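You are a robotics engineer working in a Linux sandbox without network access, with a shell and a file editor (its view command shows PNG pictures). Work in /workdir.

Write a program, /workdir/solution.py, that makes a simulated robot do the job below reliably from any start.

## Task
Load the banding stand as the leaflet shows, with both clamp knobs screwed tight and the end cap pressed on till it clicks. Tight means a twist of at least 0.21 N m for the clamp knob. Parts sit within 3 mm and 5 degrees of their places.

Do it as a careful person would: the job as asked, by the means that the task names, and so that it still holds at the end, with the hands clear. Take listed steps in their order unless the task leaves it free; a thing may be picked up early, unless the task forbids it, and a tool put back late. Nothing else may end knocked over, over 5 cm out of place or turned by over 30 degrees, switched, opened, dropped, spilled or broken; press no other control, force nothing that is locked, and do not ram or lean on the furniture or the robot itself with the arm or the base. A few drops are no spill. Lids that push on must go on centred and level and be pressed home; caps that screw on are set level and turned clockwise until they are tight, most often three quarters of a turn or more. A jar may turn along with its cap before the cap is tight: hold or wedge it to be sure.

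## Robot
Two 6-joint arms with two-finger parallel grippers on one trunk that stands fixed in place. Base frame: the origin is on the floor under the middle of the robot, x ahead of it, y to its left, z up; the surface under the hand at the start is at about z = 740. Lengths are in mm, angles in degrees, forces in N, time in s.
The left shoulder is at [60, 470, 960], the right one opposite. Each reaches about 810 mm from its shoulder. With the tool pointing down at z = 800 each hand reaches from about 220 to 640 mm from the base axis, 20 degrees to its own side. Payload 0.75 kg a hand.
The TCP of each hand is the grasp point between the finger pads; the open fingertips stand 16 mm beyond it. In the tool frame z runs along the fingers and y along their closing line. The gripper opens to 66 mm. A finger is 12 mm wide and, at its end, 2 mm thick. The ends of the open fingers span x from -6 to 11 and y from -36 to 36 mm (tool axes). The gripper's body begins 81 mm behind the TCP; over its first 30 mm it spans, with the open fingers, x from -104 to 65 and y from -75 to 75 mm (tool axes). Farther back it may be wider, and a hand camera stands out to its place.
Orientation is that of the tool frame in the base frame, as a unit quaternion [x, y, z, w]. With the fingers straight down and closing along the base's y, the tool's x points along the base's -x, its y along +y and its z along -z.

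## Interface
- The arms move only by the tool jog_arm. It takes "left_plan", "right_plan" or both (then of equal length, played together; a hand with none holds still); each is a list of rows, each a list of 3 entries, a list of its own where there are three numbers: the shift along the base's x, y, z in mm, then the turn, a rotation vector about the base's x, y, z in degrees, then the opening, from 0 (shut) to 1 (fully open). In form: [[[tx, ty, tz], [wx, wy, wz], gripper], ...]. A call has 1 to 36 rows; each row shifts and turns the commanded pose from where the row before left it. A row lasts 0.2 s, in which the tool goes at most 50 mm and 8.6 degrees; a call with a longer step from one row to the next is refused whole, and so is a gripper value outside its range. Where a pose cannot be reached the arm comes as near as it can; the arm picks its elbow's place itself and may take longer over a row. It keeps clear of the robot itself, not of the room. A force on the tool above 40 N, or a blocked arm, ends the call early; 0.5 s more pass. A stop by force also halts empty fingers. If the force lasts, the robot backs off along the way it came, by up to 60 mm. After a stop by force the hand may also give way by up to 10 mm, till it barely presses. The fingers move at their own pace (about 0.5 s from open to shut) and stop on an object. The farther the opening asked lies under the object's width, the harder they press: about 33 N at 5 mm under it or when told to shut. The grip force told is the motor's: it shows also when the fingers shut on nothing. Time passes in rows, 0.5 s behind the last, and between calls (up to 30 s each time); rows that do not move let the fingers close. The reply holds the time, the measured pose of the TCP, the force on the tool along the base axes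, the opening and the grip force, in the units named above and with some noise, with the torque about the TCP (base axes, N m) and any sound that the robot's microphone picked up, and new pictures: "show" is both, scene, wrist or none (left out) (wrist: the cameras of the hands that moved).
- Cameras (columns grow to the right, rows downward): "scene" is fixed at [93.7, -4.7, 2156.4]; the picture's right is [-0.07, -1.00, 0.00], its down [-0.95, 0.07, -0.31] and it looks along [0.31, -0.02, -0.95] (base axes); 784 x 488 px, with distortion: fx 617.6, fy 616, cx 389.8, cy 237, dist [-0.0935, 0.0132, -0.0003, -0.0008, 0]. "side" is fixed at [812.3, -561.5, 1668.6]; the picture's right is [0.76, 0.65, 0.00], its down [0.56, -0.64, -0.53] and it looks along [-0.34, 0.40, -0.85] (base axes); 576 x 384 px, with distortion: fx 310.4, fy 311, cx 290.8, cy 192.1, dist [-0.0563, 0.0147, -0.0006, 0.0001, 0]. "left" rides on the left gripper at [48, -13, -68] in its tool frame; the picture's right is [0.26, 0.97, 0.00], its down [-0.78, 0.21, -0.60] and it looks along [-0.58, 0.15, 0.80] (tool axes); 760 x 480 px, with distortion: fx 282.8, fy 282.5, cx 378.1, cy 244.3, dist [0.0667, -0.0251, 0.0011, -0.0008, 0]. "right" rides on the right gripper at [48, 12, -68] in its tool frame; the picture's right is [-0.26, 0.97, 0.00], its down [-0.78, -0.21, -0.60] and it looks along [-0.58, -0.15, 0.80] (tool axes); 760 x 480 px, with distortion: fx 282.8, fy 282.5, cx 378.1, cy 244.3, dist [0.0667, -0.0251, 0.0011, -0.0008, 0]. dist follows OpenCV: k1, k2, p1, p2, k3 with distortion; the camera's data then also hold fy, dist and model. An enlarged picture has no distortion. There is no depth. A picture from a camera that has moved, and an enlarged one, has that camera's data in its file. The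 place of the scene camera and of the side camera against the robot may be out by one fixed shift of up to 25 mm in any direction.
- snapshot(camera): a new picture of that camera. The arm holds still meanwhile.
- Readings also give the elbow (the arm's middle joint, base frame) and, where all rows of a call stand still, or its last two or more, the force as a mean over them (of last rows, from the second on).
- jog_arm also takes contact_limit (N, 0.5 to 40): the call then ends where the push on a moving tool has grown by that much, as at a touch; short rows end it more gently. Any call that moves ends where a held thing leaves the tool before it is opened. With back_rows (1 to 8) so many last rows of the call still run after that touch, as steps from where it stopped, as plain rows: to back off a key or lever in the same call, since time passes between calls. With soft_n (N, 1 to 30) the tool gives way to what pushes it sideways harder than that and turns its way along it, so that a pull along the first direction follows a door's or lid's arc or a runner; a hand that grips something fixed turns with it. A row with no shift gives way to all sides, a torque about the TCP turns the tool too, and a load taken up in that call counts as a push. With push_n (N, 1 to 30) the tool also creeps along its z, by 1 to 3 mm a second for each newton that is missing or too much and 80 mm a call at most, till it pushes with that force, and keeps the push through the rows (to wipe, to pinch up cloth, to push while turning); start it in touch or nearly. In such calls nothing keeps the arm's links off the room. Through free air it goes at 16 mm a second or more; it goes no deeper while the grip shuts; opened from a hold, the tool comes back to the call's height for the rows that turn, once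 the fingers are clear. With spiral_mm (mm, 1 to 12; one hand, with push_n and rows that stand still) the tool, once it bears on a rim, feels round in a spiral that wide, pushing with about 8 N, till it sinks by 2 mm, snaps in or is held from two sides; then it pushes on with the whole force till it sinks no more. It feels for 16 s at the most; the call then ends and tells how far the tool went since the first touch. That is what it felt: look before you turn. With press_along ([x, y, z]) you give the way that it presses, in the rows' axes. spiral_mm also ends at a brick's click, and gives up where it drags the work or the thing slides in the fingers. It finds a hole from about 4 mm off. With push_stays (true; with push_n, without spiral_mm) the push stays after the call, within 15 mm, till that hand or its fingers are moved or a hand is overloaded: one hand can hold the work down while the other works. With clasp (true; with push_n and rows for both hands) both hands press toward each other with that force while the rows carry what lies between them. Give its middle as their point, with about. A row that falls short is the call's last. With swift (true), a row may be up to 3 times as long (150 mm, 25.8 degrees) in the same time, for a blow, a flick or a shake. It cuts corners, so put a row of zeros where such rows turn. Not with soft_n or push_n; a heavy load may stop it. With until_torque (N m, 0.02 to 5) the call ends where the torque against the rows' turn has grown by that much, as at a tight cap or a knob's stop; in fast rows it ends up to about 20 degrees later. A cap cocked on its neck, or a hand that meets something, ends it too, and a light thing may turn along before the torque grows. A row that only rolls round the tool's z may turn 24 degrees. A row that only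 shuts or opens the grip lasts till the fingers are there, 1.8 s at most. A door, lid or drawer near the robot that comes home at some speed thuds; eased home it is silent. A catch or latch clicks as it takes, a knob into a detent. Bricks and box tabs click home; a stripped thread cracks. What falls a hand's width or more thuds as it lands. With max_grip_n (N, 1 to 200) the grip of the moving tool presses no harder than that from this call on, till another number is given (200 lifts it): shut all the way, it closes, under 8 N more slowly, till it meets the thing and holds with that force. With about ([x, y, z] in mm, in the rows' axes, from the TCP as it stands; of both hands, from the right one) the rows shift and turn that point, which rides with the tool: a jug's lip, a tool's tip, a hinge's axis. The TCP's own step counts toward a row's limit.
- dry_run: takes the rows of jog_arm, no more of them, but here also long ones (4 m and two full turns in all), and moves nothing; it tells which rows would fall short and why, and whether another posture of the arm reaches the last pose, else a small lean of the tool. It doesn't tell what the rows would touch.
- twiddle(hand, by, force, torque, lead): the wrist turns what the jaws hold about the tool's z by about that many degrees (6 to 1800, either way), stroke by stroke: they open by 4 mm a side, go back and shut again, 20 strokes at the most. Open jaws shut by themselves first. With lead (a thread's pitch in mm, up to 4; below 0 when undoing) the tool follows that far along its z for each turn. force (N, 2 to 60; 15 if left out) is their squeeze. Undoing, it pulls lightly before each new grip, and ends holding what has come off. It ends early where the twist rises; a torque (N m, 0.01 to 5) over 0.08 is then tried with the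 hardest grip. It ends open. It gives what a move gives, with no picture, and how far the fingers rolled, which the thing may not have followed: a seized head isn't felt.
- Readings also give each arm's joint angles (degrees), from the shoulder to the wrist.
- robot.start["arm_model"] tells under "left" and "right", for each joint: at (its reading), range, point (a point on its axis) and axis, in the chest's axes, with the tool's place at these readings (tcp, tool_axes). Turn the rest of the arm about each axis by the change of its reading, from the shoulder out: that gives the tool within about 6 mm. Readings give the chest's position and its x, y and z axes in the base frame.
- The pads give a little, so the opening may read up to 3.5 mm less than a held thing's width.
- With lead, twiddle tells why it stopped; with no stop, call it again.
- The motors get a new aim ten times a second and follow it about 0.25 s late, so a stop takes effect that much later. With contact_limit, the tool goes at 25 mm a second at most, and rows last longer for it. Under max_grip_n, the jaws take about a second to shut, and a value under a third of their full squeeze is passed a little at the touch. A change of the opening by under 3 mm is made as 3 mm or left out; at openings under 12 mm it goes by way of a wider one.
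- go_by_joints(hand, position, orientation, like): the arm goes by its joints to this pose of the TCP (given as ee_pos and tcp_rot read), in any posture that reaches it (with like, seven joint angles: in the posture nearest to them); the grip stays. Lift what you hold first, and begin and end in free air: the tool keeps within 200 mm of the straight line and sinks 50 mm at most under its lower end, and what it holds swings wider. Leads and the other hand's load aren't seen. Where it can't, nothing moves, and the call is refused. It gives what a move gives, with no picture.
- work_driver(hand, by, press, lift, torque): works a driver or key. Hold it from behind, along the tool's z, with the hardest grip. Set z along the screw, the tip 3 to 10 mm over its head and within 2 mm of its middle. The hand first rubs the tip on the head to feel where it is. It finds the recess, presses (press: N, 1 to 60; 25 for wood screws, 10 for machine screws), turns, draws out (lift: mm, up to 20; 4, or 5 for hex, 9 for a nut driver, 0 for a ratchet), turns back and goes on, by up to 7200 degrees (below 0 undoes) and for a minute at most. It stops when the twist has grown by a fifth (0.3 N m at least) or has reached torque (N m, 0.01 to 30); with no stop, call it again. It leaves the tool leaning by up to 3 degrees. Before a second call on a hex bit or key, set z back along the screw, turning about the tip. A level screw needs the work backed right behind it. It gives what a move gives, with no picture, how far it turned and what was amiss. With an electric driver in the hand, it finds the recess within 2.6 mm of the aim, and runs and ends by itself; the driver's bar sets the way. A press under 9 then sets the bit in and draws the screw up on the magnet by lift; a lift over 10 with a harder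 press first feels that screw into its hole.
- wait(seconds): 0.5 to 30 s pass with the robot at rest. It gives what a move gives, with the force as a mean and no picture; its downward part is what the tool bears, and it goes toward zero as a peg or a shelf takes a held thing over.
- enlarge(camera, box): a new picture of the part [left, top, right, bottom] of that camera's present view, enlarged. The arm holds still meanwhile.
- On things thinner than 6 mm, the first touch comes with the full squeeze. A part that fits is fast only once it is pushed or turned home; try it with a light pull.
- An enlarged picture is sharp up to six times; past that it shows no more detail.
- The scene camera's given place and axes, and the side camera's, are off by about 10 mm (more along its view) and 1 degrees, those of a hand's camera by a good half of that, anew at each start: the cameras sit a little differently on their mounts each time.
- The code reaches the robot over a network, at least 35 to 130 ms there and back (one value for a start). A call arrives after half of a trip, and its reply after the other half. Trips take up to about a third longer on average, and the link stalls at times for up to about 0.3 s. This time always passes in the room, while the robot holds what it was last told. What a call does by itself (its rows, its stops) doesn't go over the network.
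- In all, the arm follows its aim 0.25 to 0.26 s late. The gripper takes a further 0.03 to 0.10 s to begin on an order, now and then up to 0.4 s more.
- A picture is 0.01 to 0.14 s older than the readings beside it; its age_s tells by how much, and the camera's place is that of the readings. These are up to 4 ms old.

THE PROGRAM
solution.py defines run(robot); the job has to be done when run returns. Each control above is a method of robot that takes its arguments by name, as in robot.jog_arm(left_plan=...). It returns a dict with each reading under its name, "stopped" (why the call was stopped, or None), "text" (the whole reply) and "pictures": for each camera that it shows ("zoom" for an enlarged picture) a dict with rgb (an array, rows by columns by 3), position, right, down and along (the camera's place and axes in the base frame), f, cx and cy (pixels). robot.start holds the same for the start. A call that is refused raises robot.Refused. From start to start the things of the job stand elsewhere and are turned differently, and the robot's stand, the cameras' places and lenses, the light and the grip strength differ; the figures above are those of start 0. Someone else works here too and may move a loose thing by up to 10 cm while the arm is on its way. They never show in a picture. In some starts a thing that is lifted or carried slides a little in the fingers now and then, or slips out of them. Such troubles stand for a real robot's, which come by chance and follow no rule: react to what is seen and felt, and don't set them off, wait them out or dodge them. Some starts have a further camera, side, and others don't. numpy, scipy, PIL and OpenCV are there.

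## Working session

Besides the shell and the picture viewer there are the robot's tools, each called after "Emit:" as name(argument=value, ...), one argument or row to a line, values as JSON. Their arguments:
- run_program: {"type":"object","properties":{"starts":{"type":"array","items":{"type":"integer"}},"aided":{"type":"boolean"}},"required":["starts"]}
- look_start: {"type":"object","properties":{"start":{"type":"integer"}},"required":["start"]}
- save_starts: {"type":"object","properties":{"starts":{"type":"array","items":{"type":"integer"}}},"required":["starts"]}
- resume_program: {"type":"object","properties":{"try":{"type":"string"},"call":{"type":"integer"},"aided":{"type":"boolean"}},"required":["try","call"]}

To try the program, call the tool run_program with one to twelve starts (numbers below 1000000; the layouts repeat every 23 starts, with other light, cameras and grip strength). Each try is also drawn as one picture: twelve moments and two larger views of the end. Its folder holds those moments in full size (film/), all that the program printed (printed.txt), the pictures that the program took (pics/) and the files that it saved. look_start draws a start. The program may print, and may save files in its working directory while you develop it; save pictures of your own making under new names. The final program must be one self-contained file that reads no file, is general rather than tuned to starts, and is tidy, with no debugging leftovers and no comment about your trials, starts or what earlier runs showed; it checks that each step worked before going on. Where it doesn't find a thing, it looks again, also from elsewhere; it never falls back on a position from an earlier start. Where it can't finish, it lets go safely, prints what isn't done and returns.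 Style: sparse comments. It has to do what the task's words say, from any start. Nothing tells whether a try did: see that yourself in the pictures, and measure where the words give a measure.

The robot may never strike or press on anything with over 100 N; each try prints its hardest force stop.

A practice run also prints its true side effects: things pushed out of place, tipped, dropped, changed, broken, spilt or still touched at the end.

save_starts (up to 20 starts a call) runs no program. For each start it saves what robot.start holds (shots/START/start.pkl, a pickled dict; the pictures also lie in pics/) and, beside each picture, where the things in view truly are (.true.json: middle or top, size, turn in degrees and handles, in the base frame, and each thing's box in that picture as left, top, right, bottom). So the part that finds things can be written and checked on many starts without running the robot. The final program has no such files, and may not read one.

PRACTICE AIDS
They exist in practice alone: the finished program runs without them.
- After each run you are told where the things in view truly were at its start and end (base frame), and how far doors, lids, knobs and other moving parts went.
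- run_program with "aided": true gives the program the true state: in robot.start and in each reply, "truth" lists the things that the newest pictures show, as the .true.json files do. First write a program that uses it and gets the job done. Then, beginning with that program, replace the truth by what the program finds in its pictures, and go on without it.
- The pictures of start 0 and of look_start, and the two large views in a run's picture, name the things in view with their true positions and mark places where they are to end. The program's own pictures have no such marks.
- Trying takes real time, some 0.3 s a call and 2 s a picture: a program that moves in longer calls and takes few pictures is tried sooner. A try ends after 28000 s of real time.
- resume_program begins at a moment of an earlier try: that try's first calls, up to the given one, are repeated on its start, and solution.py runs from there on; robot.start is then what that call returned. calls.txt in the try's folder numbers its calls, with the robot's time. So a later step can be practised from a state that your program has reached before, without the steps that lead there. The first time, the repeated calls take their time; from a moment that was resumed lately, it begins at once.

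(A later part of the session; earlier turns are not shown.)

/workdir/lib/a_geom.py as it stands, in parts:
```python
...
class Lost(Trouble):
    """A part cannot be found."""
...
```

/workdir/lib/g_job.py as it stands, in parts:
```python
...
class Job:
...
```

```bash
cd /workdir && cat lib/g_job.py
```

```text
# ---------------------------------------------------------------- the job

TALL, MIDDLE, SHORT = range(3)
# the leaflet's steps: part, post, height of its underside over the plate
LEAFLET = [
    ("spacer sleeve", SHORT, 0), ("brake disc", TALL, 0),
    ("green hub", SHORT, 30), ("yellow hub", TALL, 8),
    ("paper roll", SHORT, 38), ("film reel", TALL, 16),
    ("guide roller", MIDDLE, 0), ("keeper disc", SHORT, 68), ("blue hub", TALL, 100),
    (CAP, MIDDLE, 100.5), (KNOB, SHORT, 76), (KNOB, TALL, 124),
]
TIP, THREAD_PITCH = 25.0, 1.25
FIRM, TIGHT = 0.28, 0.38  # N m, with a margin for the friction in the readings
FINGERTIP = np.array([7.0, 0.0, 16.0])
# poses of the left hand (point, azimuth, lean); the right hand takes their mirror images
PARK = (250, 400, 1050), 0, 0
SURVEY = [
    ((330, 330, 1100), 0, 10), ((310, 70, 1100), -15, 14), ((400, 110, 1050), -65, 25), ((410, 40, 980), -20, 3),
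    ((500, 190, 970), 10, -3), ((400, 180, 1050), 70, 10), ((420, 250, 1010), 35, 30), ((430, 350, 970), -10, 0),
    ((560, 340, 980), 0, -3), ((520, 500, 1000), 5, 0), ((480, 430, 1050), -85, 28), ((570, 370, 975), -140, 0),
    ((480, 200, 980), -150, 5),
]
SURVEY_SHIFTS = (0, 0, 0), (-70, 40, 10), (40, -40, 0)


def screwed(tool, axis, angle):
    return shift(z=-angle * THREAD_PITCH / 360) @ turn_about(axis, [0, 0, -angle]) @ tool


def mirrored(arm, point, azimuth, lean):
    sign = 1 if arm.side == "left" else -1
    return tool_pose(np.multiply(point, [1, sign, 1]), sign * azimuth, lean)


class Job:
    def __init__(self, robot):
        self.robot = robot
        self.arms = [Arm(robot, side) for side in SHOULDER]
        self.scene = Scene()
        self.last_seen = []

    # ------------------------------------------------------------ getting about

    def go(self, arm, tool):
        for other in self.arms:
            if other is not arm:
                self.park(other)
        arm.move(Obstacles(self.scene).route(arm, *arm.through([tool])), rest=1)

    def park(self, arm):
        goal = arm.solve(mirrored(arm, *PARK))
        if np.abs(goal - arm.q).max() > 12:
            arm.move(Obstacles(self.scene).route(arm, goal) if self.scene.stand else swing(arm.q, goal))

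    def back_off(self, arm, part):
        far, near = approach_poses(arm.tool, part)
        path = map(arm.solve, subdivided([arm.tool, near], 10)[1:] + subdivided([near, far], 20)[1:])
        arm.move(list(itertools.takewhile(within_limits, path)), rest=1)

    # ------------------------------------------------------------ looking

    def overview(self, offset):
        views = []
        for arm in self.arms:
            for other in self.arms:
                self.park(other)
            for pose, opening in zip(SURVEY, itertools.cycle((66, 0, 66, 25))):
                goal = arm.solve(shift(*offset) @ mirrored(arm, *pose))
                if within_limits(goal):
                    arm.opening = opening
                    arm.move(swing(arm.q, goal), rest=2)
                    views.append(arm.look())
        return views

    def get_bearings(self):
        if self.scene.stand: return  #D
        for offset in SURVEY_SHIFTS:
            self.scene, views = Scene(), self.overview(offset)
            try:
                self.scene.survey(self.arms, views)
            except Trouble:
                continue
            log("survey", self.scene.missing())  #D
            if len(self.scene.missing()) < 5:
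                return self.chase_guesses(views)
        raise Trouble("the parts cannot be made out")

    def close_views(self, point, distance):
        """Pictures of a point from three sides."""
        arm = min(self.arms, key=lambda arm: norm(point - SHOULDER[arm.side]))
        obstacles, views = Obstacles(self.scene), []
        arm.opening = FULL_OPENING
        for aside in (-50, 0, 50):
            azimuth = heading(point - SHOULDER[arm.side]) + aside
            for further, lean in itertools.product((0, 40, 90), (0, 10, 20, 30, 40, 50)):
                tool = tool_pose(point, azimuth, lean) @ shift(0.2 * distance - 20, 0, -distance - further)
                q = arm.solve(tool)
                if within_limits(q) and obstacles.room(arm, q, FULL_OPENING) > 18:
                    self.go(arm, tool)
                    views.append(arm.look())
                    break
        return views

    def look_for(self, name, around, reach, lenience=0.0):
        """Seeks a part near a point, at first from afar if the reach is wide."""
        scene = self.scene
        for distance in (230, 130) if reach > 40 else (130,):
            views = self.close_views(around, distance)
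            found = scene.find_anyhow(name, views, around=around, reach=reach) if views else NO_MATCH
            log("LOOK_FOR", name, distance, len(views), round(found.quality, 2), found.body and (found.body.middle, round(found.body.tilt)))  #D
            if found.quality < 0.2:
                return False
            around, reach = found.body.middle, 40
        return scene.accept(found, 0.6 - 0.06 * len(views) - lenience)

    def look_on_post(self, seat):
        part = seat.part
        views = self.close_views(part.middle + seat.entry * UP, 90 + part.shape.height / 2)
        found = self.scene.find_on_post(part.name, views, part.pose[:3, 3], seat.entry)
        log("LOOK_ON_POST", len(views), round(found.quality, 2), found.body and (found.body.middle - part.middle, round(found.body.tilt)))  #D
        return self.scene.accept(found, 0.5)

    def chase_guesses(self, views, urgent=None):
        scene = self.scene
        for name in scene.missing():
            refuted = []
            for _ in range(3):
                guess = scene.find(name, views, scene.bodies() + refuted, True)
                lenience = 0.1 * (name == urgent and not refuted)
                if guess.quality < 0.1 or self.look_for(name, guess.body.middle, 40, lenience):
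                    break
                refuted.append(guess.body)

    def look_all_over(self, offset, urgent=None):
        views = self.overview(offset)
        self.scene.revise(views)
        log("REVISED", self.scene.missing())  #D
        self.chase_guesses(views, urgent)

    def lose_track(self, part):
        self.scene.parts.remove(part)
        self.last_seen.append((part.name, part.middle))

    def locate(self, seat):
        """The part for a seat; whatever went out of sight is sought first."""
        scene, name, offsets = self.scene, seat.part.name, list(SURVEY_SHIFTS)
        while self.last_seen:
            lost, point = self.last_seen.pop()
            if lost not in scene.missing():
                continue
            if lost == name and norm((point - seat.part.middle)[:2]) < 70 and self.look_on_post(seat):
                continue
            if not self.look_for(lost, np.array([*point[:2], TABLE + 15]), 150):
                self.look_all_over(offsets[0])
        while not any(part.name == name for part in scene.parts):
            if not offsets:
                raise Lost(f"the {name} is nowhere to be seen")
            if not self.look_on_post(seat):
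                offset = offsets.pop()
                self.look_all_over(offset, name if len(offsets) < 2 else None)
        alike = [part for part in scene.parts if part.name == name]
        return min(alike, key=lambda part: norm(part.middle - seat.part.middle))

    def check_resting(self, part, view):
        spread = (2, 2, 0.6, 0.3, 0.3, 3) if abs(part.tilt - 90) > 87 else (2, 2, 0.8, 2, 2, 3)
        axis, flipped = part.pose[:3, 2], [part.pose @ part.shape.flip] * (part.name in (KNOB, CAP))
        if not self.scene.confirm(part, [view], 20 if abs(part.tilt - 90) < 30 else 7, spread, 0.4, or_at=flipped):
            self.lose_track(part)
            raise Trouble(f"the {part.name} is not where it was")
        if axis @ part.pose[:3, 2] < 0:
            raise Trouble(f"the {part.name} lies the other way round")

    def check_held(self, arm, view):
        part, spread = arm.held, (3, 0.6, 3, 1.5, 6, 1.5)
        if not self.scene.confirm(part, [view], 7, spread, 0.5):
            trials = [Body(part.shape, turn_about(PAD, [0, pitch, 0]) @ part.pose, held=True)
                      for pitch in range(-40, 41, 4)]
            part.place(max(trials, key=lambda trial: slide_to_edges(trial, [view], 14, (), 0.75)).pose)
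            if not self.scene.confirm(part, [view], 2, spread, 0.2):
                raise Trouble(f"the {part.name} cannot be made out in the fingers")

    def check_stand(self, view):
        """Corrects the stand's pose if enough of it is in sight; tells whether it was."""
        scene = self.scene
        share = Sighting(view, scene.stand, scene.parts).share
        seen = share > 0.12 and scene.confirm(scene.stand, [view], 8, (1.5, 1.5, 0.4, 0.02, 0.02, 0.5), 0.28)
        if share > 0.17 and not seen:
            raise Astray("the stand is not where it was")
        return seen

    def check_on_post(self, part, step, view):
        self.check_stand(view)
        if not self.scene.confirm(part, [view], 3, (1, 1, 2, 1, 1, 1), 0.4, or_at=[self.seat_for(*step).part.pose]):
            self.lose_track(part)
            raise Trouble(f"the {part.name} is not where it was let go")

    # ------------------------------------------------------------ handling

    def close_in(self, arm, part, tool, above, width, leeway):
        """Lowers the open fingers round a part and shuts them."""
        for attempt in range(12):
            arm.follow(arm.line(above, 8) + arm.line(tool, 6, above), contact_limit=16)
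            error = arm.tool[:3, 3] - tool[:3, 3]
            log("close_in", error, arm.force)  #D
            if abs(error[2]) < leeway + min(0.2 * attempt, 1) and norm(error[:2]) < min(2.2 + 0.3 * attempt, 3.7):
                arm.grip(width)
                log("width", arm.width, width)  #D
                if arm.grasps():
                    return
                break
        self.scene.failed_grasps.append(tool)
        self.lose_track(part)
        raise Trouble(f"the fingers missed the {part.name}")

    def pick(self, arm, part, place, hold):
        arm.opening = FULL_OPENING
        planned, tool = part.pose, hold.tool
        for stage in (0, 1):
            pose = approach_poses(tool, part)[stage]
            if stage:
                arm.opening = hold.opening
                arm.move(arm.line(pose), rest=2)
            else:
                self.go(arm, pose)
            self.check_resting(part, arm.look())
            tool = shift(*part.middle) @ turn(*aligning(planned[:3, 2], part.pose[:3, 2])) \
                @ shift(*-apply(planned, part.shape.middle)) @ hold.tool
        above = approach_poses(tool, part)[1] @ shift(z=8)
        self.close_in(arm, part, tool, above, hold.width, 0.7 + GRIPS[part.name].length / 9)
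        part.place(squared(inverse(arm.tool) @ part.pose, part.shape))
        arm.held, part.held = part, True
        if place.entry is None:
            arm.move(arm.line(shift(*unit((above - tool)[:3, 3]) * 32) @ arm.tool, 8), rest=1)
        elif arm.follow(arm.line(shift(z=place.entry + 16) @ arm.tool, 8), contact_limit=14):
            self.let_go(arm, hold.opening)
            raise Trouble(f"the {part.name} does not come off its post")
        self.check_held(arm, arm.look())

    def tool_for(self, arm, pose, like):
        """The tool pose that brings the held part onto a pose's axis, turned about it like the given one."""
        part = arm.held
        axis = (like @ part.pose)[:3, 2]
        wanted = pose[:3, 2] * (-1 if part.shape.reversible and axis @ pose[:3, 2] < 0 else 1)
        tool = turn(*aligning(axis, wanted)) @ like
        return shift(*apply(pose, part.shape.middle) - apply(tool, part.middle)) @ tool

    def refit(self, arm, place, hold):
        """The planned hold, or another if the part has slid in the fingers."""
        tool = self.tool_for(arm, place.part.pose, hold.tool)
        if max(map(norm, step_between(hold.tool, tool))) > 6:
            hold = place.hold_with(arm, Obstacles(self.scene), inverse(place.part.pose) @ tool, arm.span)
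            log("REFIT", hold and hold.cost)  #D
        if not hold:
            raise Trouble(f"the {arm.held.name} has slid too far in the fingers")
        return hold

    def let_go(self, arm, opening):
        part, arm.held = arm.held, None
        part.held = False
        part.place(arm.tool @ part.pose, FLAT)
        if part.shape.reversible and part.tilt > 90:
            part.place(part.pose @ part.shape.flip)
        arm.release(opening)
        return part

    def lower(self, arm, tool, pace, force=0.0, **options):
        """Goes down towards a pose; returns how far the hand stays above it."""
        path = arm.line(tool, pace)
        arm.follow(path + [arm.pushing(path[-1], push) for push in np.arange(1, force + 0.1)], touching=True, **options)
        log("lower", force, step_between(tool, arm.tool)[0], arm.force, arm.width)  #D
        return arm.tool[2, 3] - tool[2, 3]

    def set_down(self, arm, tool, opening):
        arm.move(arm.line(shift(z=8) @ tool, 10))
        if self.lower(arm, shift(z=-1) @ tool, 4) > 2.5:
            self.lower(arm, tool, 4, 2)
        part = self.let_go(arm, opening)
        arm.move(arm.line(shift(z=8) @ approach_poses(arm.tool, part)[1], 10))
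        return part

    def put_down(self, arm, place, hold):
        hold = self.refit(arm, place, hold)
        self.go(arm, shift(z=28) @ self.tool_for(arm, place.part.pose, hold.tool))
        self.check_held(arm, arm.look())
        hold = self.refit(arm, place, hold)
        part = self.set_down(arm, self.tool_for(arm, place.part.pose, hold.tool), hold.opening)
        part.place(shift(*(part.middle - place.part.middle)[:2]) @ place.part.pose)
        if part.tilt > 5:
            self.lose_track(part)

    def set_aside(self, arm):
        """Puts the held part on the table, upright if the grasp allows."""
        part, obstacles = arm.held, Obstacles(self.scene)
        wish = mirrored(arm, (340, 100, TABLE), 0, 0)[:3, 3]
        spots = sorted(self.scene.free_spots(part), key=lambda spot: norm(spot - wish)) or [wish]
        holds = (Place(part.name, shift(*spot)).hold_with(arm, obstacles, inverse(part.pose), arm.span)
                 for spot in spots[:40:4])
        hold = next(filter(None, holds), None)
        tool = hold.tool if hold else tool_pose(spots[0], heading(spots[0] - SHOULDER[arm.side]), 0)
        lowest = min(apply(tool @ part.pose, part.shape.skin(4.0))[:, 2].min(), apply(tool, FINGER)[:, 2].min())
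        tool = shift(z=TABLE - lowest) @ tool
        self.go(arm, shift(z=28) @ tool)
        self.set_down(arm, tool, arm.width + 16)
        self.lose_track(part)

    def withdraw(self, arm):
        """Gets a hand empty and clear after a mishap."""
        def rise():
            tool = arm.tool
            if tool[2, 3] < TABLE + 190:
                arm.follow([arm.raised(arm.q, tool[2, 3] + height) for height in range(10, 51, 10)])
< truncated lines 312-333 >
...in.height * UP)

    def entry_of(self, part):
        """How far a part must rise to come off the post that it is on; None if it is on none."""
        return next((max(0, top[2] - part.middle[2] + part.shape.height / 2) for top in map(self.post_top, range(3))
                     if norm((part.middle - top)[:2]) < part.shape.radius), None)

    def post_tip(self, post):
        """The top of a post as a body of its own, and the bodies that may hide it."""
        stand, pin = self.scene.stand, STAND.pins[post][0]
        tip = Round([(r, max(z - pin.height + TIP, 0)) for r, z in pin.profile])
        others = [Body(shape, stand.pose @ shift(*at)) for i, (shape, at) in enumerate(stand.shape.pins) if i != post]
        return Body(tip, shift(*self.post_top(post) - TIP * UP), name="tip"), others + self.scene.parts

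    def viewpoint(self, arm, post, hold):
        """A pose over a post from which its tip and the stand show beside the held part."""
        scene, obstacles, options = self.scene, Obstacles(self.scene), []
        tip, others = self.post_tip(post)
        surroundings = Body(Round([(8, TIP / 2), (8, TIP + 4)]), tip.pose)
        hover = shift(z=24) @ self.tool_for(arm, shift(*self.post_top(post)), hold.tool) @ shift(z=-18)
        ahead = unit(hover[:3, 0] * [-1, -1, 0])
        for offset in itertools.product((-75, -50, -25, 0, 12, 24), (-60, -36, -18, 0, 18, 36, 60), (0, 15, 30)):
            move = np.array(offset) @ [ahead, np.cross(UP, ahead), UP]
            view = arm.view.imagined_from(shift(*move) @ hover)
            worth = Sighting(view, surroundings, others).share
            worth += 3 * min(0.2, Sighting(view, scene.stand, scene.parts).share)
            options.append((norm(move) / 140 - worth, move))
        for _, move in sorted(options, key=lambda option: option[0]):
            postures = [arm.solve(shift(*share * move) @ hover) for share in (1, 0.5)]
            if all(within_limits(q) and obstacles.room(arm, q, arm.width, arm.held) > 4 for q in postures):
                log("viewpoint", move, round(-_, 2))  #D
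                return shift(*move) @ hover
        return hover

    def aim_at_post(self, arm, post, view):
        """Where the post's top is, as this arm sees it from here."""
        sure = self.check_stand(view)
        tip, others = self.post_tip(post)
        spread = (0.7, 0.7, 0.4, 0.01, 0.01, 0.01) if sure else (2, 2, 0.3, 0.01, 0.01, 0.01)
        seen = self.scene.confirm(tip, [arm.magnify(view, tip.middle, 3)], 1.5 if sure else 6, spread, 0.4, others)
        if not (seen or sure):
            raise Astray("the post is not where it was")
        return tip.middle + TIP / 2 * UP

    def home_in(self, arm, tool, point, tolerance):
        """Brings a point of the tool frame to where it is at the given tool pose."""
        for attempt in range(8):
            arm.move(arm.run_up(tool))
            error = apply(arm.tool, point) - apply(tool, point)
            log("home", attempt, error)  #D
            if norm(error[:2]) < tolerance + 0.08 * attempt and abs(error[2]) < 2.5:
                return

    def wiggle(self, arm, tool, radius):
        """Circles round a pose, so that a part that bears on a rim finds the way in."""
        circle = [shift(*radius * turn(z=angle)[:3, 0]) @ tool for angle in range(0, 361, 45)]
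        arm.follow(arm.through(circle + [tool]), touching=True)

    def comes_off(self, arm):
        """Lifts the held knob from a post with a light pull; tells whether it follows."""
        start, tool = arm.q, arm.tool
        for rise in (5, 10, 20):
            arm.follow(arm.line(shift(z=rise) @ tool, 4), touching=True)
            log("pull", tool[2, 3] + rise - arm.tool[2, 3], arm.force)  #D
            if arm.tool[2, 3] < tool[2, 3] + rise - 3.5:
                arm.follow([start], touching=True)
                return False
        return True

    def thread_on(self, arm, post, seat, hold):
        """Gets the held part far enough onto a post to be let go."""
        part = arm.held
        for attempt in range(7):
            hold = self.refit(arm, seat, hold)
            self.go(arm, self.viewpoint(arm, post, hold))
            view = arm.look()
            self.check_held(arm, view)
            top = self.aim_at_post(arm, post, view)
            tool = self.tool_for(arm, shift(*top), hold.tool)
            if norm(step_between(hold.tool, tool)[1]) > 8:
                continue
            mouth = apply(inverse(tool), top)
            self.home_in(arm, shift(z=3) @ tool, mouth, 1.2 if part.shape.bore > 5 else 0.7)
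            depth, radii = (3, [2] * (attempt > 1)) if part.name == KNOB else (4, [1.5, 2.5])
            self.lower(arm, shift(z=tool[2, 3] - depth - arm.tool[2, 3]) @ arm.tool, 3)
            for radius in radii:
                log("entry", apply(arm.tool, mouth) - top)  #D
                if apply(arm.tool, mouth)[2] > top[2] - 2.5:
                    self.wiggle(arm, shift(z=0.5 - depth - radius) @ tool, radius)
            log("entered", apply(arm.tool, mouth) - top, arm.force)  #D
            if part.name == KNOB:
                self.start_thread(arm, top)
                if self.comes_off(arm):
                    continue
                return
            if apply(arm.tool, mouth)[2] < top[2] - 2.5:
                self.slide_down(arm, shift(z=-seat.entry) @ tool)
            if apply(arm.tool, mouth)[2] < top[2] - min(6, seat.entry / 3):
                return
            arm.move(arm.line(shift(z=20) @ arm.tool, 5))
        raise Trouble(f"the {part.name} does not go onto its post")

    def slide_down(self, arm, tool):
        """Lowers the held part along its post in short stages, so that a jam builds up little force."""
        height = arm.tool[2, 3] - tool[2, 3]
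        for above in np.linspace(height, -0.5, max(1, math.ceil(height / 20)) + 1)[1:]:
            for radius in (1.5, 3, 3):
                short = self.lower(arm, shift(z=above) @ tool, 7)
                if short < 7:
                    break
                self.wiggle(arm, shift(z=above + short - 5) @ tool, radius)
            else:
                return

    def mount(self, arm, step, seat, hold):
        part = arm.held
        self.thread_on(arm, step[1], seat, hold)
        self.let_go(arm, hold.opening)
        self.back_off(arm, part)
        self.check_on_post(part, step, arm.look())

    # ------------------------------------------------------------ the cap and the knobs

    def press_home(self, cap, step):
        """Presses on the cap with shut fingers, harder and harder, until it clicks."""
        obstacles, planned = Obstacles(self.scene, cap), cap.middle
        pokes = [tool_pose(planned + cap.shape.middle, azimuth, lean) @ shift(*-FINGERTIP)
                 for azimuth in range(0, 360, 10) for lean in LEANS[1:]]
        holds = {arm: best_hold(arm, obstacles, pokes, lambda tool: [shift(z=z) @ tool for z in (40, 20, -2)], 0)
                 for arm in self.arms}
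        if not any(holds.values()):
            raise Trouble("there is no way to press the end cap")
        arm = min(filter(holds.get, holds), key=lambda arm: holds[arm].cost)
        arm.opening = 0.0
        self.go(arm, shift(z=40) @ holds[arm].tool)
        self.check_on_post(cap, step, arm.look())
        tool = shift(*cap.middle - planned) @ holds[arm].tool
        self.home_in(arm, shift(z=4) @ tool, FINGERTIP, 1.3)
        self.lower(arm, shift(z=-1) @ tool, 3)
        touch = arm.q
        for force in range(3, 42, 3):
            stopped = arm.follow([arm.pushing(touch, force)], touching=True)
            log("press", force, *step_between(tool, arm.tool), arm.force)  #D
            if stopped or arm.clicked or arm.force[2] > 35 or arm.tool[2, 3] < tool[2, 3] - 5:
                break
        arm.follow(arm.line(shift(z=40) @ tool, 10), rest=1)
        self.check_on_post(cap, step, arm.look())
        if not arm.clicked:
            raise Trouble("the end cap does not click")

    def start_thread(self, arm, top):
        """Gives the held knob its first turn, if it sits on the post."""
        self.check_held(arm, arm.look())
        obstacles, tool = Obstacles(self.scene), self.tool_for(arm, shift(*top - 1.2 * UP), arm.tool)
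        move, spin = step_between(arm.tool, tool)
        log("knob_offset", apply(arm.tool, arm.held.pose[:3, 3]) - top, arm.force)  #D
        if norm(move) < 4.5 and norm(spin) < 8:
            path = (arm.solve(screwed(tool, top, angle)) for angle in range(0, 151, ARC_STEP))
            path = itertools.takewhile(lambda q: fit_to_turn(arm, obstacles, q), path)
            arm.follow([arm.pushing(q, 2) for q in path], rest=1, touching=True)
            log("turned", step_between(tool, arm.tool)[1], arm.force)  #D

    def wind(self, arm, axis, angle, free):
        """Turns the gripped knob, briskly while it must run free and then step by step; returns the twist reached."""
        tool, done, twists = arm.tool, 0.0, [0.0, 0.0]
        if free > 15:
            done = min(angle, free)
            path = [screwed(tool, axis, a) for a in np.linspace(0, done, math.ceil(done / 7) + 1)[1:]]
            if arm.follow(arm.through(path), touching=True, until_torque=0.35):
                done = (heading(tool[:3, 1]) - heading(arm.tool[:3, 1]) + 10) % 360 - 10
            log("wind", round(done), arm.force, arm.torque * 100)  #D
        while done < angle and arm.width > 20:
            done += 8 if twists[-1] < TIGHT / 2 else 4
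            arm.follow(arm.through([screwed(tool, axis, done)]), touching=True)
            twists.append((arm.torque @ arm.tool[:3, 2] / arm.tool[2, 2] + arm.torque[2]) / 2)
            log("twist", done, round(twists[-1], 2), arm.torque[2], arm.width)  #D
            if min(twists[-2:]) > TIGHT:
                break
        return max(map(min, twists, twists[1:]))

    def screw_tight(self, knob, step):
        obstacles, lowest = Obstacles(self.scene, knob), self.seat_for(*step).part.pose[:3, 3]
        arm, sweep = max(((arm, turning_arc(arm, obstacles, lowest, lean)) for arm in self.arms for lean in LEANS),
                         key=lambda way: len(way[1]))
        if len(sweep) < 2:
            raise Trouble("there is no room to turn the knob")
        angle, way_back, firm_strokes = ARC_STEP * (len(sweep) - 1), [], 0
        for _ in range(3200 // angle):
            axis = knob.pose[:3, 3]
            arc = [shift(*axis - lowest) @ tool for tool in sweep]
            arm.opening = KNOB_OPENING
            if way_back:
                here = min(range(len(arc)), key=lambda i: np.abs(arm.solve(arc[i]) - arm.q).max())
                arm.move(way_back + arm.through([shift(z=14) @ tool for tool in arc[here::-1]]), rest=1)
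            else:
                self.go(arm, shift(z=18) @ arc[0])
            self.check_on_post(knob, step, arm.look())
            gap = knob.middle[2] - self.seat_for(*step).part.middle[2]
            log("stroke", arm.side, round(angle_between(arc[0][:3, 2], -UP)), angle, _ * angle, round(gap, 1))  #D
            tool = shift(*knob.middle - knob.shape.middle - axis) @ arc[0]
            self.close_in(arm, knob, tool, shift(z=14) @ tool, GRIPS[KNOB].width, 2.2)
            twist = self.wind(arm, knob.middle, angle, (gap - 1) * 360 / THREAD_PITCH)
            arm.release(KNOB_OPENING)
            firm_strokes += twist > FIRM
            if (twist > TIGHT or firm_strokes > 2) and gap < 2.5:
                knob.fast = True
                self.back_off(arm, knob)
                return self.check_on_post(knob, step, arm.look())
            way_back = arm.line(shift(z=14) @ arm.tool, 7)
        raise Trouble("the knob does not get tight")

    # ------------------------------------------------------------ the steps

    def advance(self, step, tolerance):
        """Makes the next move of a step; tells whether the step is done instead."""
        name, post, height = step
        part = self.locate(self.seat_for(*step))
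        seat = self.seat_for(*step)
        off = part.middle - seat.part.middle
        centred = norm(off[:2]) < tolerance and part.tilt < 4.5
        if self.entry_of(part) is not None: log("seated", off, round(part.tilt, 1))  #D
        fast = {KNOB: part.fast, CAP: any(arm.clicked for arm in self.arms)}.get(name, True)
        if centred and -2 * tolerance < off[2] < tolerance and fast:
            self.scene.count_as_loaded(part, STAND.pins[post][1] + height * UP)
            return True
        if centred and name == KNOB:
            self.screw_tight(part, step)
            return False
        if centred and name == CAP:
            self.press_home(part, step)
            return False
        task = self.scene, self.arms, part, Place(name, part.pose, self.entry_of(part))
        move = plan_transfer(*task, seat) or plan_fetching(*task) or plan_clearing(*task, seat)
        if move is None:
            self.lose_track(part)
            raise Trouble(f"there is no way to grasp the {name}")
        self.pick(move.arm, move.part, move.start, move.source)
        if move.goal is seat:
            self.mount(move.arm, step, seat, move.target)
        else:
            self.put_down(move.arm, move.goal, move.target)
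        return False

    def load(self, step):
        mishaps, unsure = 0, False
        for arm in self.arms:
            arm.clicked = False
        for moves in range(24):
            try:
                if unsure:
                    unsure = False
                    self.look_all_over(SURVEY_SHIFTS[mishaps % 3])
                checkpoint(self, step[0])  #D
                if self.advance(step, min(2.5 + 0.2 * moves, 3.6)):
                    return
            except (Trouble, self.robot.Refused) as trouble:
                log("TROUBLE", trouble)  #D
                mishaps += 1
                if isinstance(trouble, Lost) or mishaps > 8:
                    raise
                print(f"Trying again: {trouble}.")
                unsure = isinstance(trouble, Astray) or mishaps % 3 == 0
                for arm in self.arms:
                    self.withdraw(arm)
        raise Trouble(f"the {step[0]} does not stay in its place")

    def work(self):
        try:
            self.get_bearings()
            for step in LEAFLET:
                if step in LEAFLET[:len(self.scene.loaded)]: continue  #D
                self.load(step)
            print("The stand is loaded, the end cap has clicked and both knobs are tight.")
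        except Exception as trouble:
            left = ", ".join(step[0] for step in LEAFLET[len(self.scene.loaded):])
            print(f"Cannot finish: {trouble}. Not done: {left}.")
        for arm in self.arms:
            try:
                self.withdraw(arm)
                self.park(arm)
            except (Trouble, self.robot.Refused) as trouble:
                print(f"The {arm.side} arm is not parked: {trouble}.")


def run(robot):
    Job(robot).work()
```

```bash
cd /workdir && sed -n 305,340p lib/g_job.py; cat lib/e_scene.py
```

```text
    def withdraw(self, arm):
        """Gets a hand empty and clear after a mishap."""
        def rise():
            tool = arm.tool
            if tool[2, 3] < TABLE + 190:
                arm.follow([arm.raised(arm.q, tool[2, 3] + height) for height in range(10, 51, 10)])

        if arm.held and arm.grasps():
            try:
                rise()
                self.set_aside(arm)
            except (Trouble, self.robot.Refused) as trouble:
                print(f"While putting it aside: {trouble}.")
        if arm.held:
            self.lose_track(self.let_go(arm, arm.width + 16))
        elif arm.opening < arm.width - 3:
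            arm.release(arm.width + 16)
        rise()

    # ------------------------------------------------------------ work at the posts

    def seat_for(self, name, post, height):
        pin, at = STAND.pins[post]
        return Place(name, shift(*apply(self.scene.stand.pose, at + height * UP)), pin.height - height)

    def post_top(self, post):
        pin, at = STAND.pins[post]
        return apply(self.scene.stand.pose, at + pin.height * UP)

    def entry_of(self, part):
        """How far a part must rise to come off the post that it is on; None if it is on none."""
        return next((max(0, top[2] - part.middle[2] + part.shape.height / 2) for top in map(self.post_top, range(3))
                     if norm((part.middle - top)[:2]) < part.shape.radius), None)

    def post_tip(self, post):
# ---------------------------------------------------------------- finding things

MAP_STEP = 4
FLAT = (30, 30, 0.3, 0.2, 0.2, 5)
LYING = (30, 30, 0.7, 3, 3, 10)
LOOSE = (30, 30, 2, 5, 5, 5)
FREE = (30, 30, 10, 15, 15, 15)


def top_view(views, grid, feature):
    """Mean over the views of a picture feature at the points of a level grid."""
    total = weights = 0
    for view in views:
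        pixels = view.project(grid)
        weight = view.sample(view.clear_area, pixels) * (250 / np.linalg.norm(grid - view.pose[:3, 3], axis=-1)) ** 3
        total, weights = total + weight * feature(view, pixels), weights + weight
    return (total / (weights + 0.02)).astype(np.float32)


def tint(view, pixels):
    """How green and how warm a colour is; warmth counts little, as it differs between sun and shade."""
    tones = view.sample(view.tones, pixels).astype(np.float32)
    return tones / tones.sum(-1, keepdims=True) @ np.array([[-0.41, 0.82, -0.41], [0.18, 0, -0.18]]).T


def busyness(view, pixels):
    """High where edges of several directions lie close together."""
    edges = view.edges.astype(np.float32) / 127
    amount = cv2.blur(np.linalg.norm(edges, axis=-1), (25, 25)) - np.linalg.norm(cv2.blur(edges, (25, 25)), axis=-1)
    return view.sample(amount, pixels)


def salience(view, pixels, colour):
    """Likeness to a colour, for white and black weighted by how light or dark it is."""
    light = np.maximum(view.sample(view.hsv, pixels)[..., 2] / view.arm.level, 0.3)
    weight = {WHITE: light / 2, PALE: light / 2, BLACK: 0.5 / light}.get(colour, 1)
    return view.likeness(pixels, colour) * weight ** 2


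def oddness_map(views):
    """From above: 0 where the bare table shows, up to 1 elsewhere."""
    grid, usual = table_grid(MAP_STEP, TABLE + 9), {}
    for view in views:
        pixels = view.project(grid[10:-15:4, 45:-45:4])
        usual.setdefault(view.arm, []).append(tint(view, pixels)[view.sample(view.clear_area, pixels)])
    for arm, tints in usual.items():
        tints = np.vstack(tints)
        usual[arm] = np.median(tints[tints[:, 0] >= np.median(tints[:, 0])], 0)
    return top_view(views, grid, lambda v, p: np.minimum(np.linalg.norm(tint(v, p) - usual[v.arm], axis=-1) / 0.015, 1))


def find_slabs(views, wanted):
    """Finds plates as rectangles of another colour than the table's."""
    step, odd = MAP_STEP, oddness_map(views)
    grid = table_grid(step, TABLE + 9)
    ticks = np.arange(-46, 47) * step
    around = np.stack([*np.meshgrid(ticks, ticks, indexing="ij"), np.zeros((93, 93))], -1)
    found = []
    for kinds in wanted:
        shape, options = kinds[0], []
        for yaw in range(0, 180, 2):
            outside = (np.abs(apply(turn(z=-yaw), around)[..., :2]) - shape.half).max(-1)
            kernel = -np.sign(outside) * (np.abs(outside) < 14) + 0.1 * (outside < 0)
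            score = cv2.filter2D(odd - 0.5, -1, kernel.astype(np.float32), borderType=cv2.BORDER_CONSTANT)
            for other in found:
                score[np.linalg.norm(grid - other.middle, axis=-1) < 150] = -1e9
            options.append((score.max(), *grid[np.unravel_index(score.argmax(), score.shape)][:2], yaw))
        _, x, y, yaw = max(options)
        near = best_views(views, np.array([x, y, TABLE]), 7)
        body = Body(shape, shift(x, y, TABLE) @ turn(z=yaw))
        fit_outlines([(view, body) for view in near], [body.change], [6, 4, 2.5, 1.5])
        ways = [Body(way, body.pose @ turn(z=yaw)) for way in kinds for yaw in (0, 180)]
        found.append(max(ways, key=lambda way: sum(
            slide_to_edges(Body(pin, way.pose @ shift(*at)), best_views(views, apply(way.pose, at + pin.middle), 6), 3)
            * pin.height for pin, at in way.shape.pins)))
    return found


def overlap(body, other):
    if not isinstance(other.shape, Round) or other.held or other.tilt > 45:
        return False
    apart = body.middle - other.middle
    return apart[2] < 0.4 * other.shape.height and norm(apart[:2]) < 0.8 * (body.shape.radius + other.shape.radius)


class Scene:
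    def __init__(self):
        self.stand = self.cluttered = None
        self.slabs, self.parts, self.loaded, self.failed_grasps = [], [], [], []

    def bodies(self, without=None):
        return [body for body in self.slabs + self.parts if body is not without]

    def ground(self, points, margin=0.0):
        """Height of the table, board or plate under each point."""
        points = np.asarray(points, float)
        height = np.full(points.shape[:-1], TABLE)
        for slab in self.slabs:
            on = (np.abs(apply(inverse(slab.pose), points)[..., :2]) < slab.shape.half + margin).all(-1)
            height = np.where(on, TABLE + slab.shape.height, height)
        return height

    def resting_poses(self, shape, spot, upset):
        """The ways a part can rest on the ground near a spot, each with the freedom to leave it in a fit."""
        ways = [np.eye(4)] + [turn(x=180)] * (upset and not shape.reversible)
        for floor in {float(self.ground(spot, margin)) for margin in (-8, 8)}:
            foot = np.array([*spot[:2], floor])
            for way in ways:
                yield shape.resting(way, foot), FLAT
            if shape.height > (0.9 if upset else 1.5) * shape.radius:
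                for yaw in range(0, 180 if shape.reversible else 360, 12 if shape.height > 50 else 20):
                    yield shape.resting(turn(z=yaw) @ turn(y=90), foot), LYING
        for slab in self.slabs:
            local = apply(inverse(slab.pose), spot)[:2]
            beyond = local - np.clip(local, 8 - slab.shape.half, slab.shape.half - 8)
            if 0 < norm(beyond) < shape.radius + 14 + shape.height / 4:
                hinge = np.cross(UP, slab.pose[:3, :2] @ unit(beyond))
                for lean, way in itertools.product((9, 15, 22) if shape.radius > 20 else (18, 28, 38), ways):
                    yield shape.resting(turn(*hinge * lean) @ way, np.array([*spot[:2], TABLE])), LOOSE

    def propped_poses(self, shape, spot):
        """Poses of all tilts, for a part that rests on or against something."""
        for tilt in range(0, 91 if shape.reversible else 181, 18):
            count = max(1, round(18 * math.sin(tilt * DEG)))
            for yaw, rise in itertools.product(np.arange(count) * 360 / count, (2, 12, 24)):
                yield shape.resting(turn(z=yaw) @ turn(y=tilt), np.array([*spot[:2], self.ground(spot) + rise])), FREE

    def likely_spots(self, views, others, colour, bore, radius, height, around=None, reach=0.0):
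        step = MAP_STEP
        grid = table_grid(step, TABLE + 3 + height)
        if around is not None:
            grid = grid[np.abs(grid[:, 0, 0] - around[0]) < reach][:, np.abs(grid[0, :, 1] - around[1]) < reach]
        score = top_view(views, grid, functools.partial(salience, colour=colour) if colour else busyness)
        x, y = np.mgrid[-12:13, -12:13] * step
        out, bearing = np.hypot(x, y), np.arctan2(y, x) / DEG
        areas = [(out < radius) & (out > bore - 6)]
        areas += [(np.abs(out - radius - 10) < 7) & (np.abs(wrap(bearing - way)) <= 45) for way in range(0, 360, 45)]
        face, *beside = (cv2.filter2D(score, -1, area / area.sum()) for area in areas)
        score = (face - (0.8 if colour else 0.55) * np.sort(beside, 0)[4:].mean(0)) / (face + 0.5)
        for other in others:
            if isinstance(other.shape, Round) and not other.held:
                score[np.linalg.norm((grid - other.middle)[..., :2], axis=-1) < other.shape.radius + 5] = 0
        least = max(0.1 * score.max(), 0.005)
        while score.max() > least:
            spot = grid[np.unravel_index(score.argmax(), score.shape)]
            score[np.linalg.norm(grid - spot, axis=-1) < radius + 8] = 0
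            yield spot

    def match_at(self, name, spots, views, others, upset, propped):
        shape, trials, matches = SHAPES[name], [], []
        for spot in spots:
            near, poses = best_views(views, (spot + [*spot[:2], TABLE]) / 2, 5, others), []
            for pose, freedom in self.propped_poses(shape, spot) if propped else self.resting_poses(shape, spot, upset):
                body = Body(shape, pose, freedom, name)
                score = slide_to_edges(body, near, 9 + shape.extent / 4 if shape.colour else 21, others)
                if not any(overlap(body, other) for other in others):
                    poses.append((score, body))
            trials += sorted(poses, key=lambda trial: -trial[0])[:10 if propped else 3]
        for _, body in sorted(trials, key=lambda trial: -trial[0])[:5 if shape.colour and not propped else 10]:
            near = best_views(views, body.middle, 5, others)
            fit_outlines([(view, body) for view in near], [body.change], [4, 3] * propped + [2.5, 1.5, 1, 0.7], others)
            found = match(body, near, others, evidence=min(len(views) / 3, 1.8))
            matches.append(found._replace(merit=found.merit * (1.0 if body.tilt < 2 else 0.95)))
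        return best_match(matches)

    def find(self, name, views, others, upset=False, propped=False, **region):
        """The best match for a part that none of the other bodies explains."""
        shape, best = SHAPES[name], NO_MATCH
        signs = [(shape.colour, shape.bore, shape.radius, min(shape.height, 40 if shape.colour else 20))]
        if name == "film reel":
            signs = signs * upset + [(CARDBOARD, 0, 22, shape.height)]
        sources = [self.likely_spots(views, others, *sign, **region) for sign in signs]
        for count in [2] if propped else [6] * 5:
            spots = [spot for source in sources for spot in itertools.islice(source, count)]
            best = best_match([best, self.match_at(name, spots, views, others, upset, propped)])
            if best.quality > 0.65:
                break
        return best

    def find_anyhow(self, name, views, **region):
        found = self.find(name, views, self.bodies(), True, **region)
        if found.quality < 0.62 and len(views) > 2:
            propped = self.find(name, views, self.bodies(), True, True, **region)
            if propped.quality > max(0.68, found.quality + 0.15):
                return propped
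        return found

    def survey(self, arms, views):
        for arm in arms:
            own = [view for view in views if view.arm is arm]
            calibrate_lens(arm, own)
            arm.level = table_level(own)
        calibrate_by_colours(arms, views)
        self.slabs = find_slabs(views, [BOARDS, BOARDS, [STAND]])
        self.stand = self.slabs[-1]
        self.adjust(arms, views, [4, 3, 2, 1.2])
        self.cluttered = cv2.blur(oddness_map(views), (21, 21))
        self.take_stock(views, 0.55)
        self.adjust(arms, views, [1.2, 0.8, 0.6])
        self.take_stock(views, 0.5)

    def revise(self, views):
        """Checks all things against new views, and seeks those that are not where they were."""
        def stays(body):
            return self.confirm(body, best_views(views, body.middle, 6), 8, body.change.spread, 0.3)

        if not all([stays(slab) for slab in self.slabs]):
            self.slabs = find_slabs(views, [BOARDS, BOARDS, [self.stand.shape]])
            self.stand = self.slabs[-1]
            for slab in self.slabs:
                stays(slab)
        self.cluttered = cv2.blur(oddness_map(views), (21, 21))
        self.parts = [part for part in self.parts if stays(part)]
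        self.take_stock(views, 0.55, True)

    def find_on_post(self, name, views, foot, length):
        """The best match for a part along a post, or fallen beside it."""
        shape, others, free = SHAPES[name], self.bodies(), (3, 3, 3, 8, 8, 8)
        poses = [shift(z=z) for z in np.arange(0, length + 3, 2)]
        for yaw, (out, lean) in itertools.product(range(0, 360, 30), ((0.55, 30), (1.35, 0))):
            poses.append(turn(z=yaw) @ shift(out * shape.radius, 0, shape.radius * lean / 100) @ turn(y=lean))
        poses += [pose @ shape.flip for pose in poses if not shape.reversible]
        trials = [Body(shape, shift(*foot) @ pose, free, name) for pose in poses]
        trials = sorted(trials, key=lambda body: -slide_to_edges(body, views, 7.5, others))[:8]
        for body in trials:
            fit_outlines([(view, body) for view in views], [body.change], [2.5, 1.5, 1, 0.7, 0.5], others)
        return best_match(match(body, views, others) for body in trials)

    def missing(self):
        names = list(SHAPES) + ["clamp knob"]
        for part in self.parts + self.loaded:
            names.remove(part.name)
        return names

    def count_as_loaded(self, part, at):
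        self.parts.remove(part)
        self.loaded.append(part)
        self.stand.shape = self.stand.shape.with_pin(part.shape, at)

    def accept(self, found, least):
        if found.quality > least:
            self.parts.append(found.body)
        return found.quality > least

    def take_stock(self, views, least, upset=False):
        for name in self.missing():
            self.accept(self.find(name, views, self.bodies(), upset), least)

    def confirm(self, body, views, reach, spread, least, others=None, or_at=()):
        """Corrects a body's pose from close views; tells whether it is there."""
        others, matches = others or self.bodies(body), []
        for pose, slide in itertools.product([body.pose, *or_at], (False, True)):
            trial = Body(body.shape, pose, spread, held=body.held)
            if slide:
                slide_to_edges(trial, views, reach, others, 0.75)
            fit_outlines([(view, trial) for view in views], [trial.change], [1.2, 0.8, 0.5, 0.4], others)
            found = match(trial, views, others, False)
            matches.append(found._replace(merit=found.merit * (0.96 if matches else 1.0)))
        found = best_match(matches)
        log("confirm", body.name, round(found.quality, 2), *([found.body.middle - body.middle, round(angle_between(body.pose[:3, 2], found.body.pose[:3, 2]), 1)] if found.body else []), [round(m.merit / (found.merit + 1e-9) * 100) for m in matches])  #D
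        if found.quality > least:
            body.place(found.body.pose)
        return found.quality > least

    def free_spots(self, without):
        grid = table_grid(MAP_STEP, TABLE)
        spots = grid[::8, ::8][self.cluttered[::8, ::8] < 0.45]
        spots = spots[(spots[:, 0] > 280) & (spots[:, 0] < 460) & (self.ground(spots, 45) == TABLE)]
        for part in self.parts:
            if part is not without:
                spots = spots[np.linalg.norm((spots - part.middle)[:, :2], axis=1) > part.shape.extent + 55]
        return spots

    def adjust(self, arms, views, reaches):
        """Fits the arms' errors and the poses of all things to all views at once."""
        pairs = [(view, body) for view in views for body in self.bodies()
                 if body in self.slabs or view.inside(view.project(body.middle))]
        pairs += [(view, Body(view.fingers, np.eye(4), held=True)) for view in views if view.fingers.width > 15]
        unknowns = [unknown for arm in arms for unknown in arm.errors]
        unknowns += [view.slack for view in views] + [body.change for body in self.bodies()]
        unknowns += [arm.eye for arm in arms if self.parts]
        fit_outlines(pairs, unknowns, reaches, self.parts)
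```

```bash
cd /workdir && cat build.py devlog.py devtail.py sm.sh; ls runs/048_start6010 | head -20; wc -l runs/048_start6010/calls.txt runs/048_start6002/calls.txt; ls runs/048_start6010/pics | wc -l
```

```text
import sys,glob,re
src=''.join(open(f).read() for f in sorted(glob.glob('/workdir/lib/*.py')))
a=sys.argv[1:]
if a[:1]==['final']: src=''.join(l for l in src.splitlines(True) if not l.rstrip().endswith('#D'))
else:
    extra=[x for x in a if x.endswith('.py')]; a=[x for x in a if x not in extra]
    src=src.replace('import collections\n','import os; os.environ["OPENBLAS_NUM_THREADS"]="1"\nimport collections\n',1)
    src+=open('/workdir/devlog.py').read()+open('/workdir/devtail.py').read()+f'RESUME={(a[0],int(a[1])) if a else None}\n'
    for x in extra: src+=open(x).read()
compile(src,'solution.py','exec'); open('/workdir/solution.py','w').write(src)
import os, pickle, time, cv2, numpy as np
class Rec:
    def __init__(s, robot, first=0):
        s._r=robot; s.start=robot.start; s.Refused=robot.Refused; s.n=first; os.makedirs('log',exist_ok=True); s.truth={}
        s._save('start',{},robot.start)
    def _save(s,name,k,r):
        e=dict(r); e['pictures']={c:{**p,'rgb':cv2.imencode('.png',p['rgb'],[cv2.IMWRITE_PNG_COMPRESSION,1])[1]} for c,p in r.get('pictures',{}).items()}
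        pickle.dump((name,k,e),open(f'log/{s.n:04d}.pkl','wb')); s.last=r
    def __getattr__(s,name):
        if name.startswith('_'): raise AttributeError(name)
        def f(**k):
            r=getattr(s._r,name)(**k); s.n+=1; s._save(name,k,r); return r
        return f
def load(path):
    name,k,e=pickle.load(open(path,'rb'))
    for p in e['pictures'].values(): p['rgb']=cv2.imdecode(p['rgb'],cv2.IMREAD_COLOR)
    return name,k,e
class End(BaseException): pass
class Replay:
    class Refused(Exception): pass
    def __init__(s,d,n=0):
        s.d=d; s.n=n; s.start=s.last=load(f'{d}/log/{n:04d}.pkl')[2]
    def __getattr__(s,name):
        if name.startswith('_'): raise AttributeError(name)
        def f(**k):
            s.n+=1; p=f'{s.d}/log/{s.n:04d}.pkl'
            if not os.path.exists(p): raise End('end of log')
            nm,k0,e=load(p)
            if nm!=name or k0.get('show')!=k.get('show'): raise End(f'diverged at {s.n}: {nm} vs {name}')
            s.last=e; return e
        return f

# ======== practice only
import os, sys, pickle, time, traceback
np.set_printoptions(precision=1, suppress=True, linewidth=220)
cv2.setNumThreads(1)
_R = None; _LOG = None
def log(*a):
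    print(getattr(_R, 'n', ''), *a, file=_LOG, flush=True)
class _P(pickle.Pickler):
    def persistent_id(s, o):
        if o is _R and o is not None: return ('robot',)
        if isinstance(o, type) and globals().get(o.__name__) is o and o.__module__ == Job.__module__: return ('cls', o.__name__)
        if isinstance(o, Round):
            for k, v in SHAPES.items():
                if v is o: return ('shape', k)
class _U(pickle.Unpickler):
    def persistent_load(s, p): return _R if p[0] == 'robot' else globals()[p[1]] if p[0] == 'cls' else SHAPES[p[1]]
def checkpoint(job, tag, extra=None):
    for a in job.arms: a.view = None
    log('==== CHECKPOINT', tag, 't', _R.last.get('t'), 'cpu', round(time.process_time()))
    if _LOG: _P(open(f'ck{_R.n}.pkl', 'wb')).dump((job, {k: v for k, v in (extra or {}).items() if k != 'self'}))
def restore(d, n):
    out = _U(open(f'/workdir/runs/{d}/ck{n}.pkl', 'rb')).load()
    for a in out[0].arms: a.__dict__.setdefault("span", 0.)
    out[0].scene.__dict__.setdefault("failed_grasps", [])
    return out
def run(robot):
    global _R, _LOG
    _LOG = open('out.txt', 'w'); _R = Rec(robot, RESUME[1] if RESUME else 0)
    try:
        job, extra = restore(*RESUME) if RESUME else (Job(_R), {})
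        if 'experiment' in globals(): experiment(job, _R, **extra)
        else: job.work()
        log('END t', _R.last.get('t'), 'cpu', round(time.process_time()))
    except Exception:
        log(traceback.format_exc()); print(traceback.format_exc()[-300:])
def tr(robot, *names, cam='right'):
    r = robot.snapshot(camera=cam)
    return [(t['name'][:7], t['centre'], t.get('tilt'), t.get('yaw')) for t in r.get('truth', []) if any(n in t['name'] for n in names)]
def said(r): return [l[:200] for l in r['text'].splitlines() if not l.startswith(('t:','left_','right_','chest','left joints','right joints'))]
def truth(*names): return [(t['centre'], t['yaw']) for t in _R.last.get('truth', []) if any(n in t['name'] for n in names)]
for d in /workdir/runs/$1*; do echo "## $(basename $d)"; grep -E "survey|TROUBLE|LOOK_|REVISED|REFIT|HEARD|END|Error|Traceback|STOP${2:+|$2}" $d/out.txt | cut -c1-150; grep -v "^Trying" $d/printed.txt | tail -2; done
calls.txt
film
film.png
pics
printed.txt
solution.py
  786 runs/048_start6010/calls.txt
 1042 runs/048_start6002/calls.txt
 1828 total
438
```

View /workdir/runs/048_start6010/film.png

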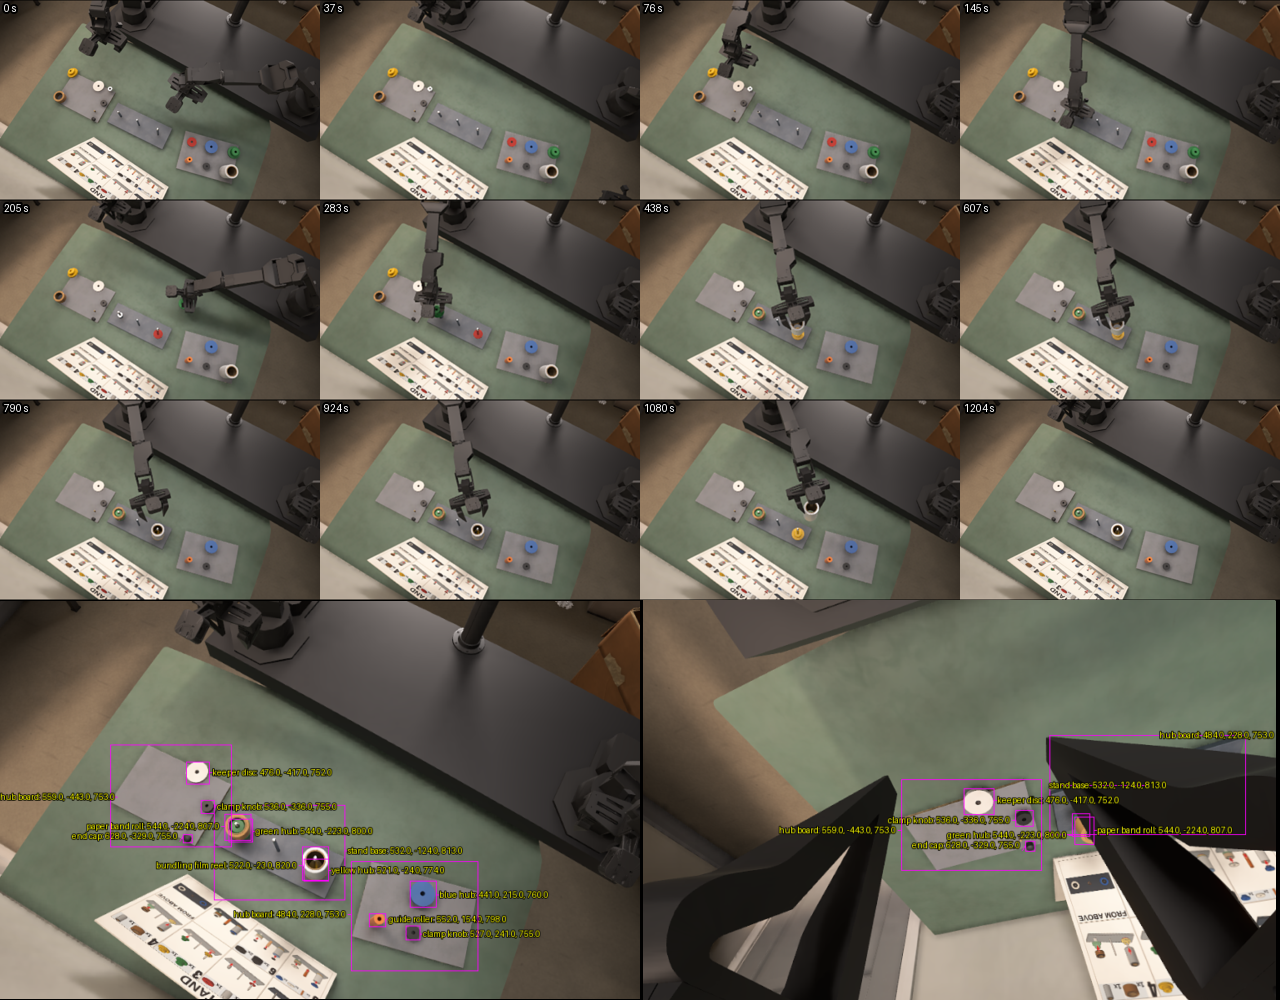

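```bash
cd /workdir && cat > x/limit.py <<'EOF'
_load = Job.advance
def _advance(self, step, tolerance):
    if tolerance > 3.25: raise Lost("enough")
    return _load(self, step, tolerance)
Job.advance = _advance
EOF
python build.py x/limit.py && sed -n 1,30p runs/048_start6002/calls.txt | cut -c1-200; ls runs/048_start6002/pics | tail -5
```

```text
1 0.1 s snapshot
2 0.3 s snapshot
3 4.7 s jog_arm
4 7.4 s jog_arm
5 9.4 s jog_arm
6 9.6 s snapshot
7 12.7 s jog_arm
8 12.8 s snapshot
9 16.1 s jog_arm
10 16.2 s snapshot
11 19.3 s jog_arm
12 19.4 s snapshot
13 21.7 s jog_arm
14 21.8 s snapshot
15 25.1 s jog_arm
16 25.2 s snapshot
17 27.7 s jog_arm
18 27.8 s snapshot
19 31.3 s jog_arm
20 31.4 s snapshot
21 34.5 s jog_arm
22 34.6 s snapshot
23 36.9 s jog_arm
24 37.1 s snapshot
25 41.0 s jog_arm
26 41.1 s snapshot
27 45.0 s jog_arm
28 45.1 s snapshot
29 47.4 s jog_arm
30 47.5 s snapshot
985_left.png
992_left.json
992_left.png
999_left.json
999_left.png
```

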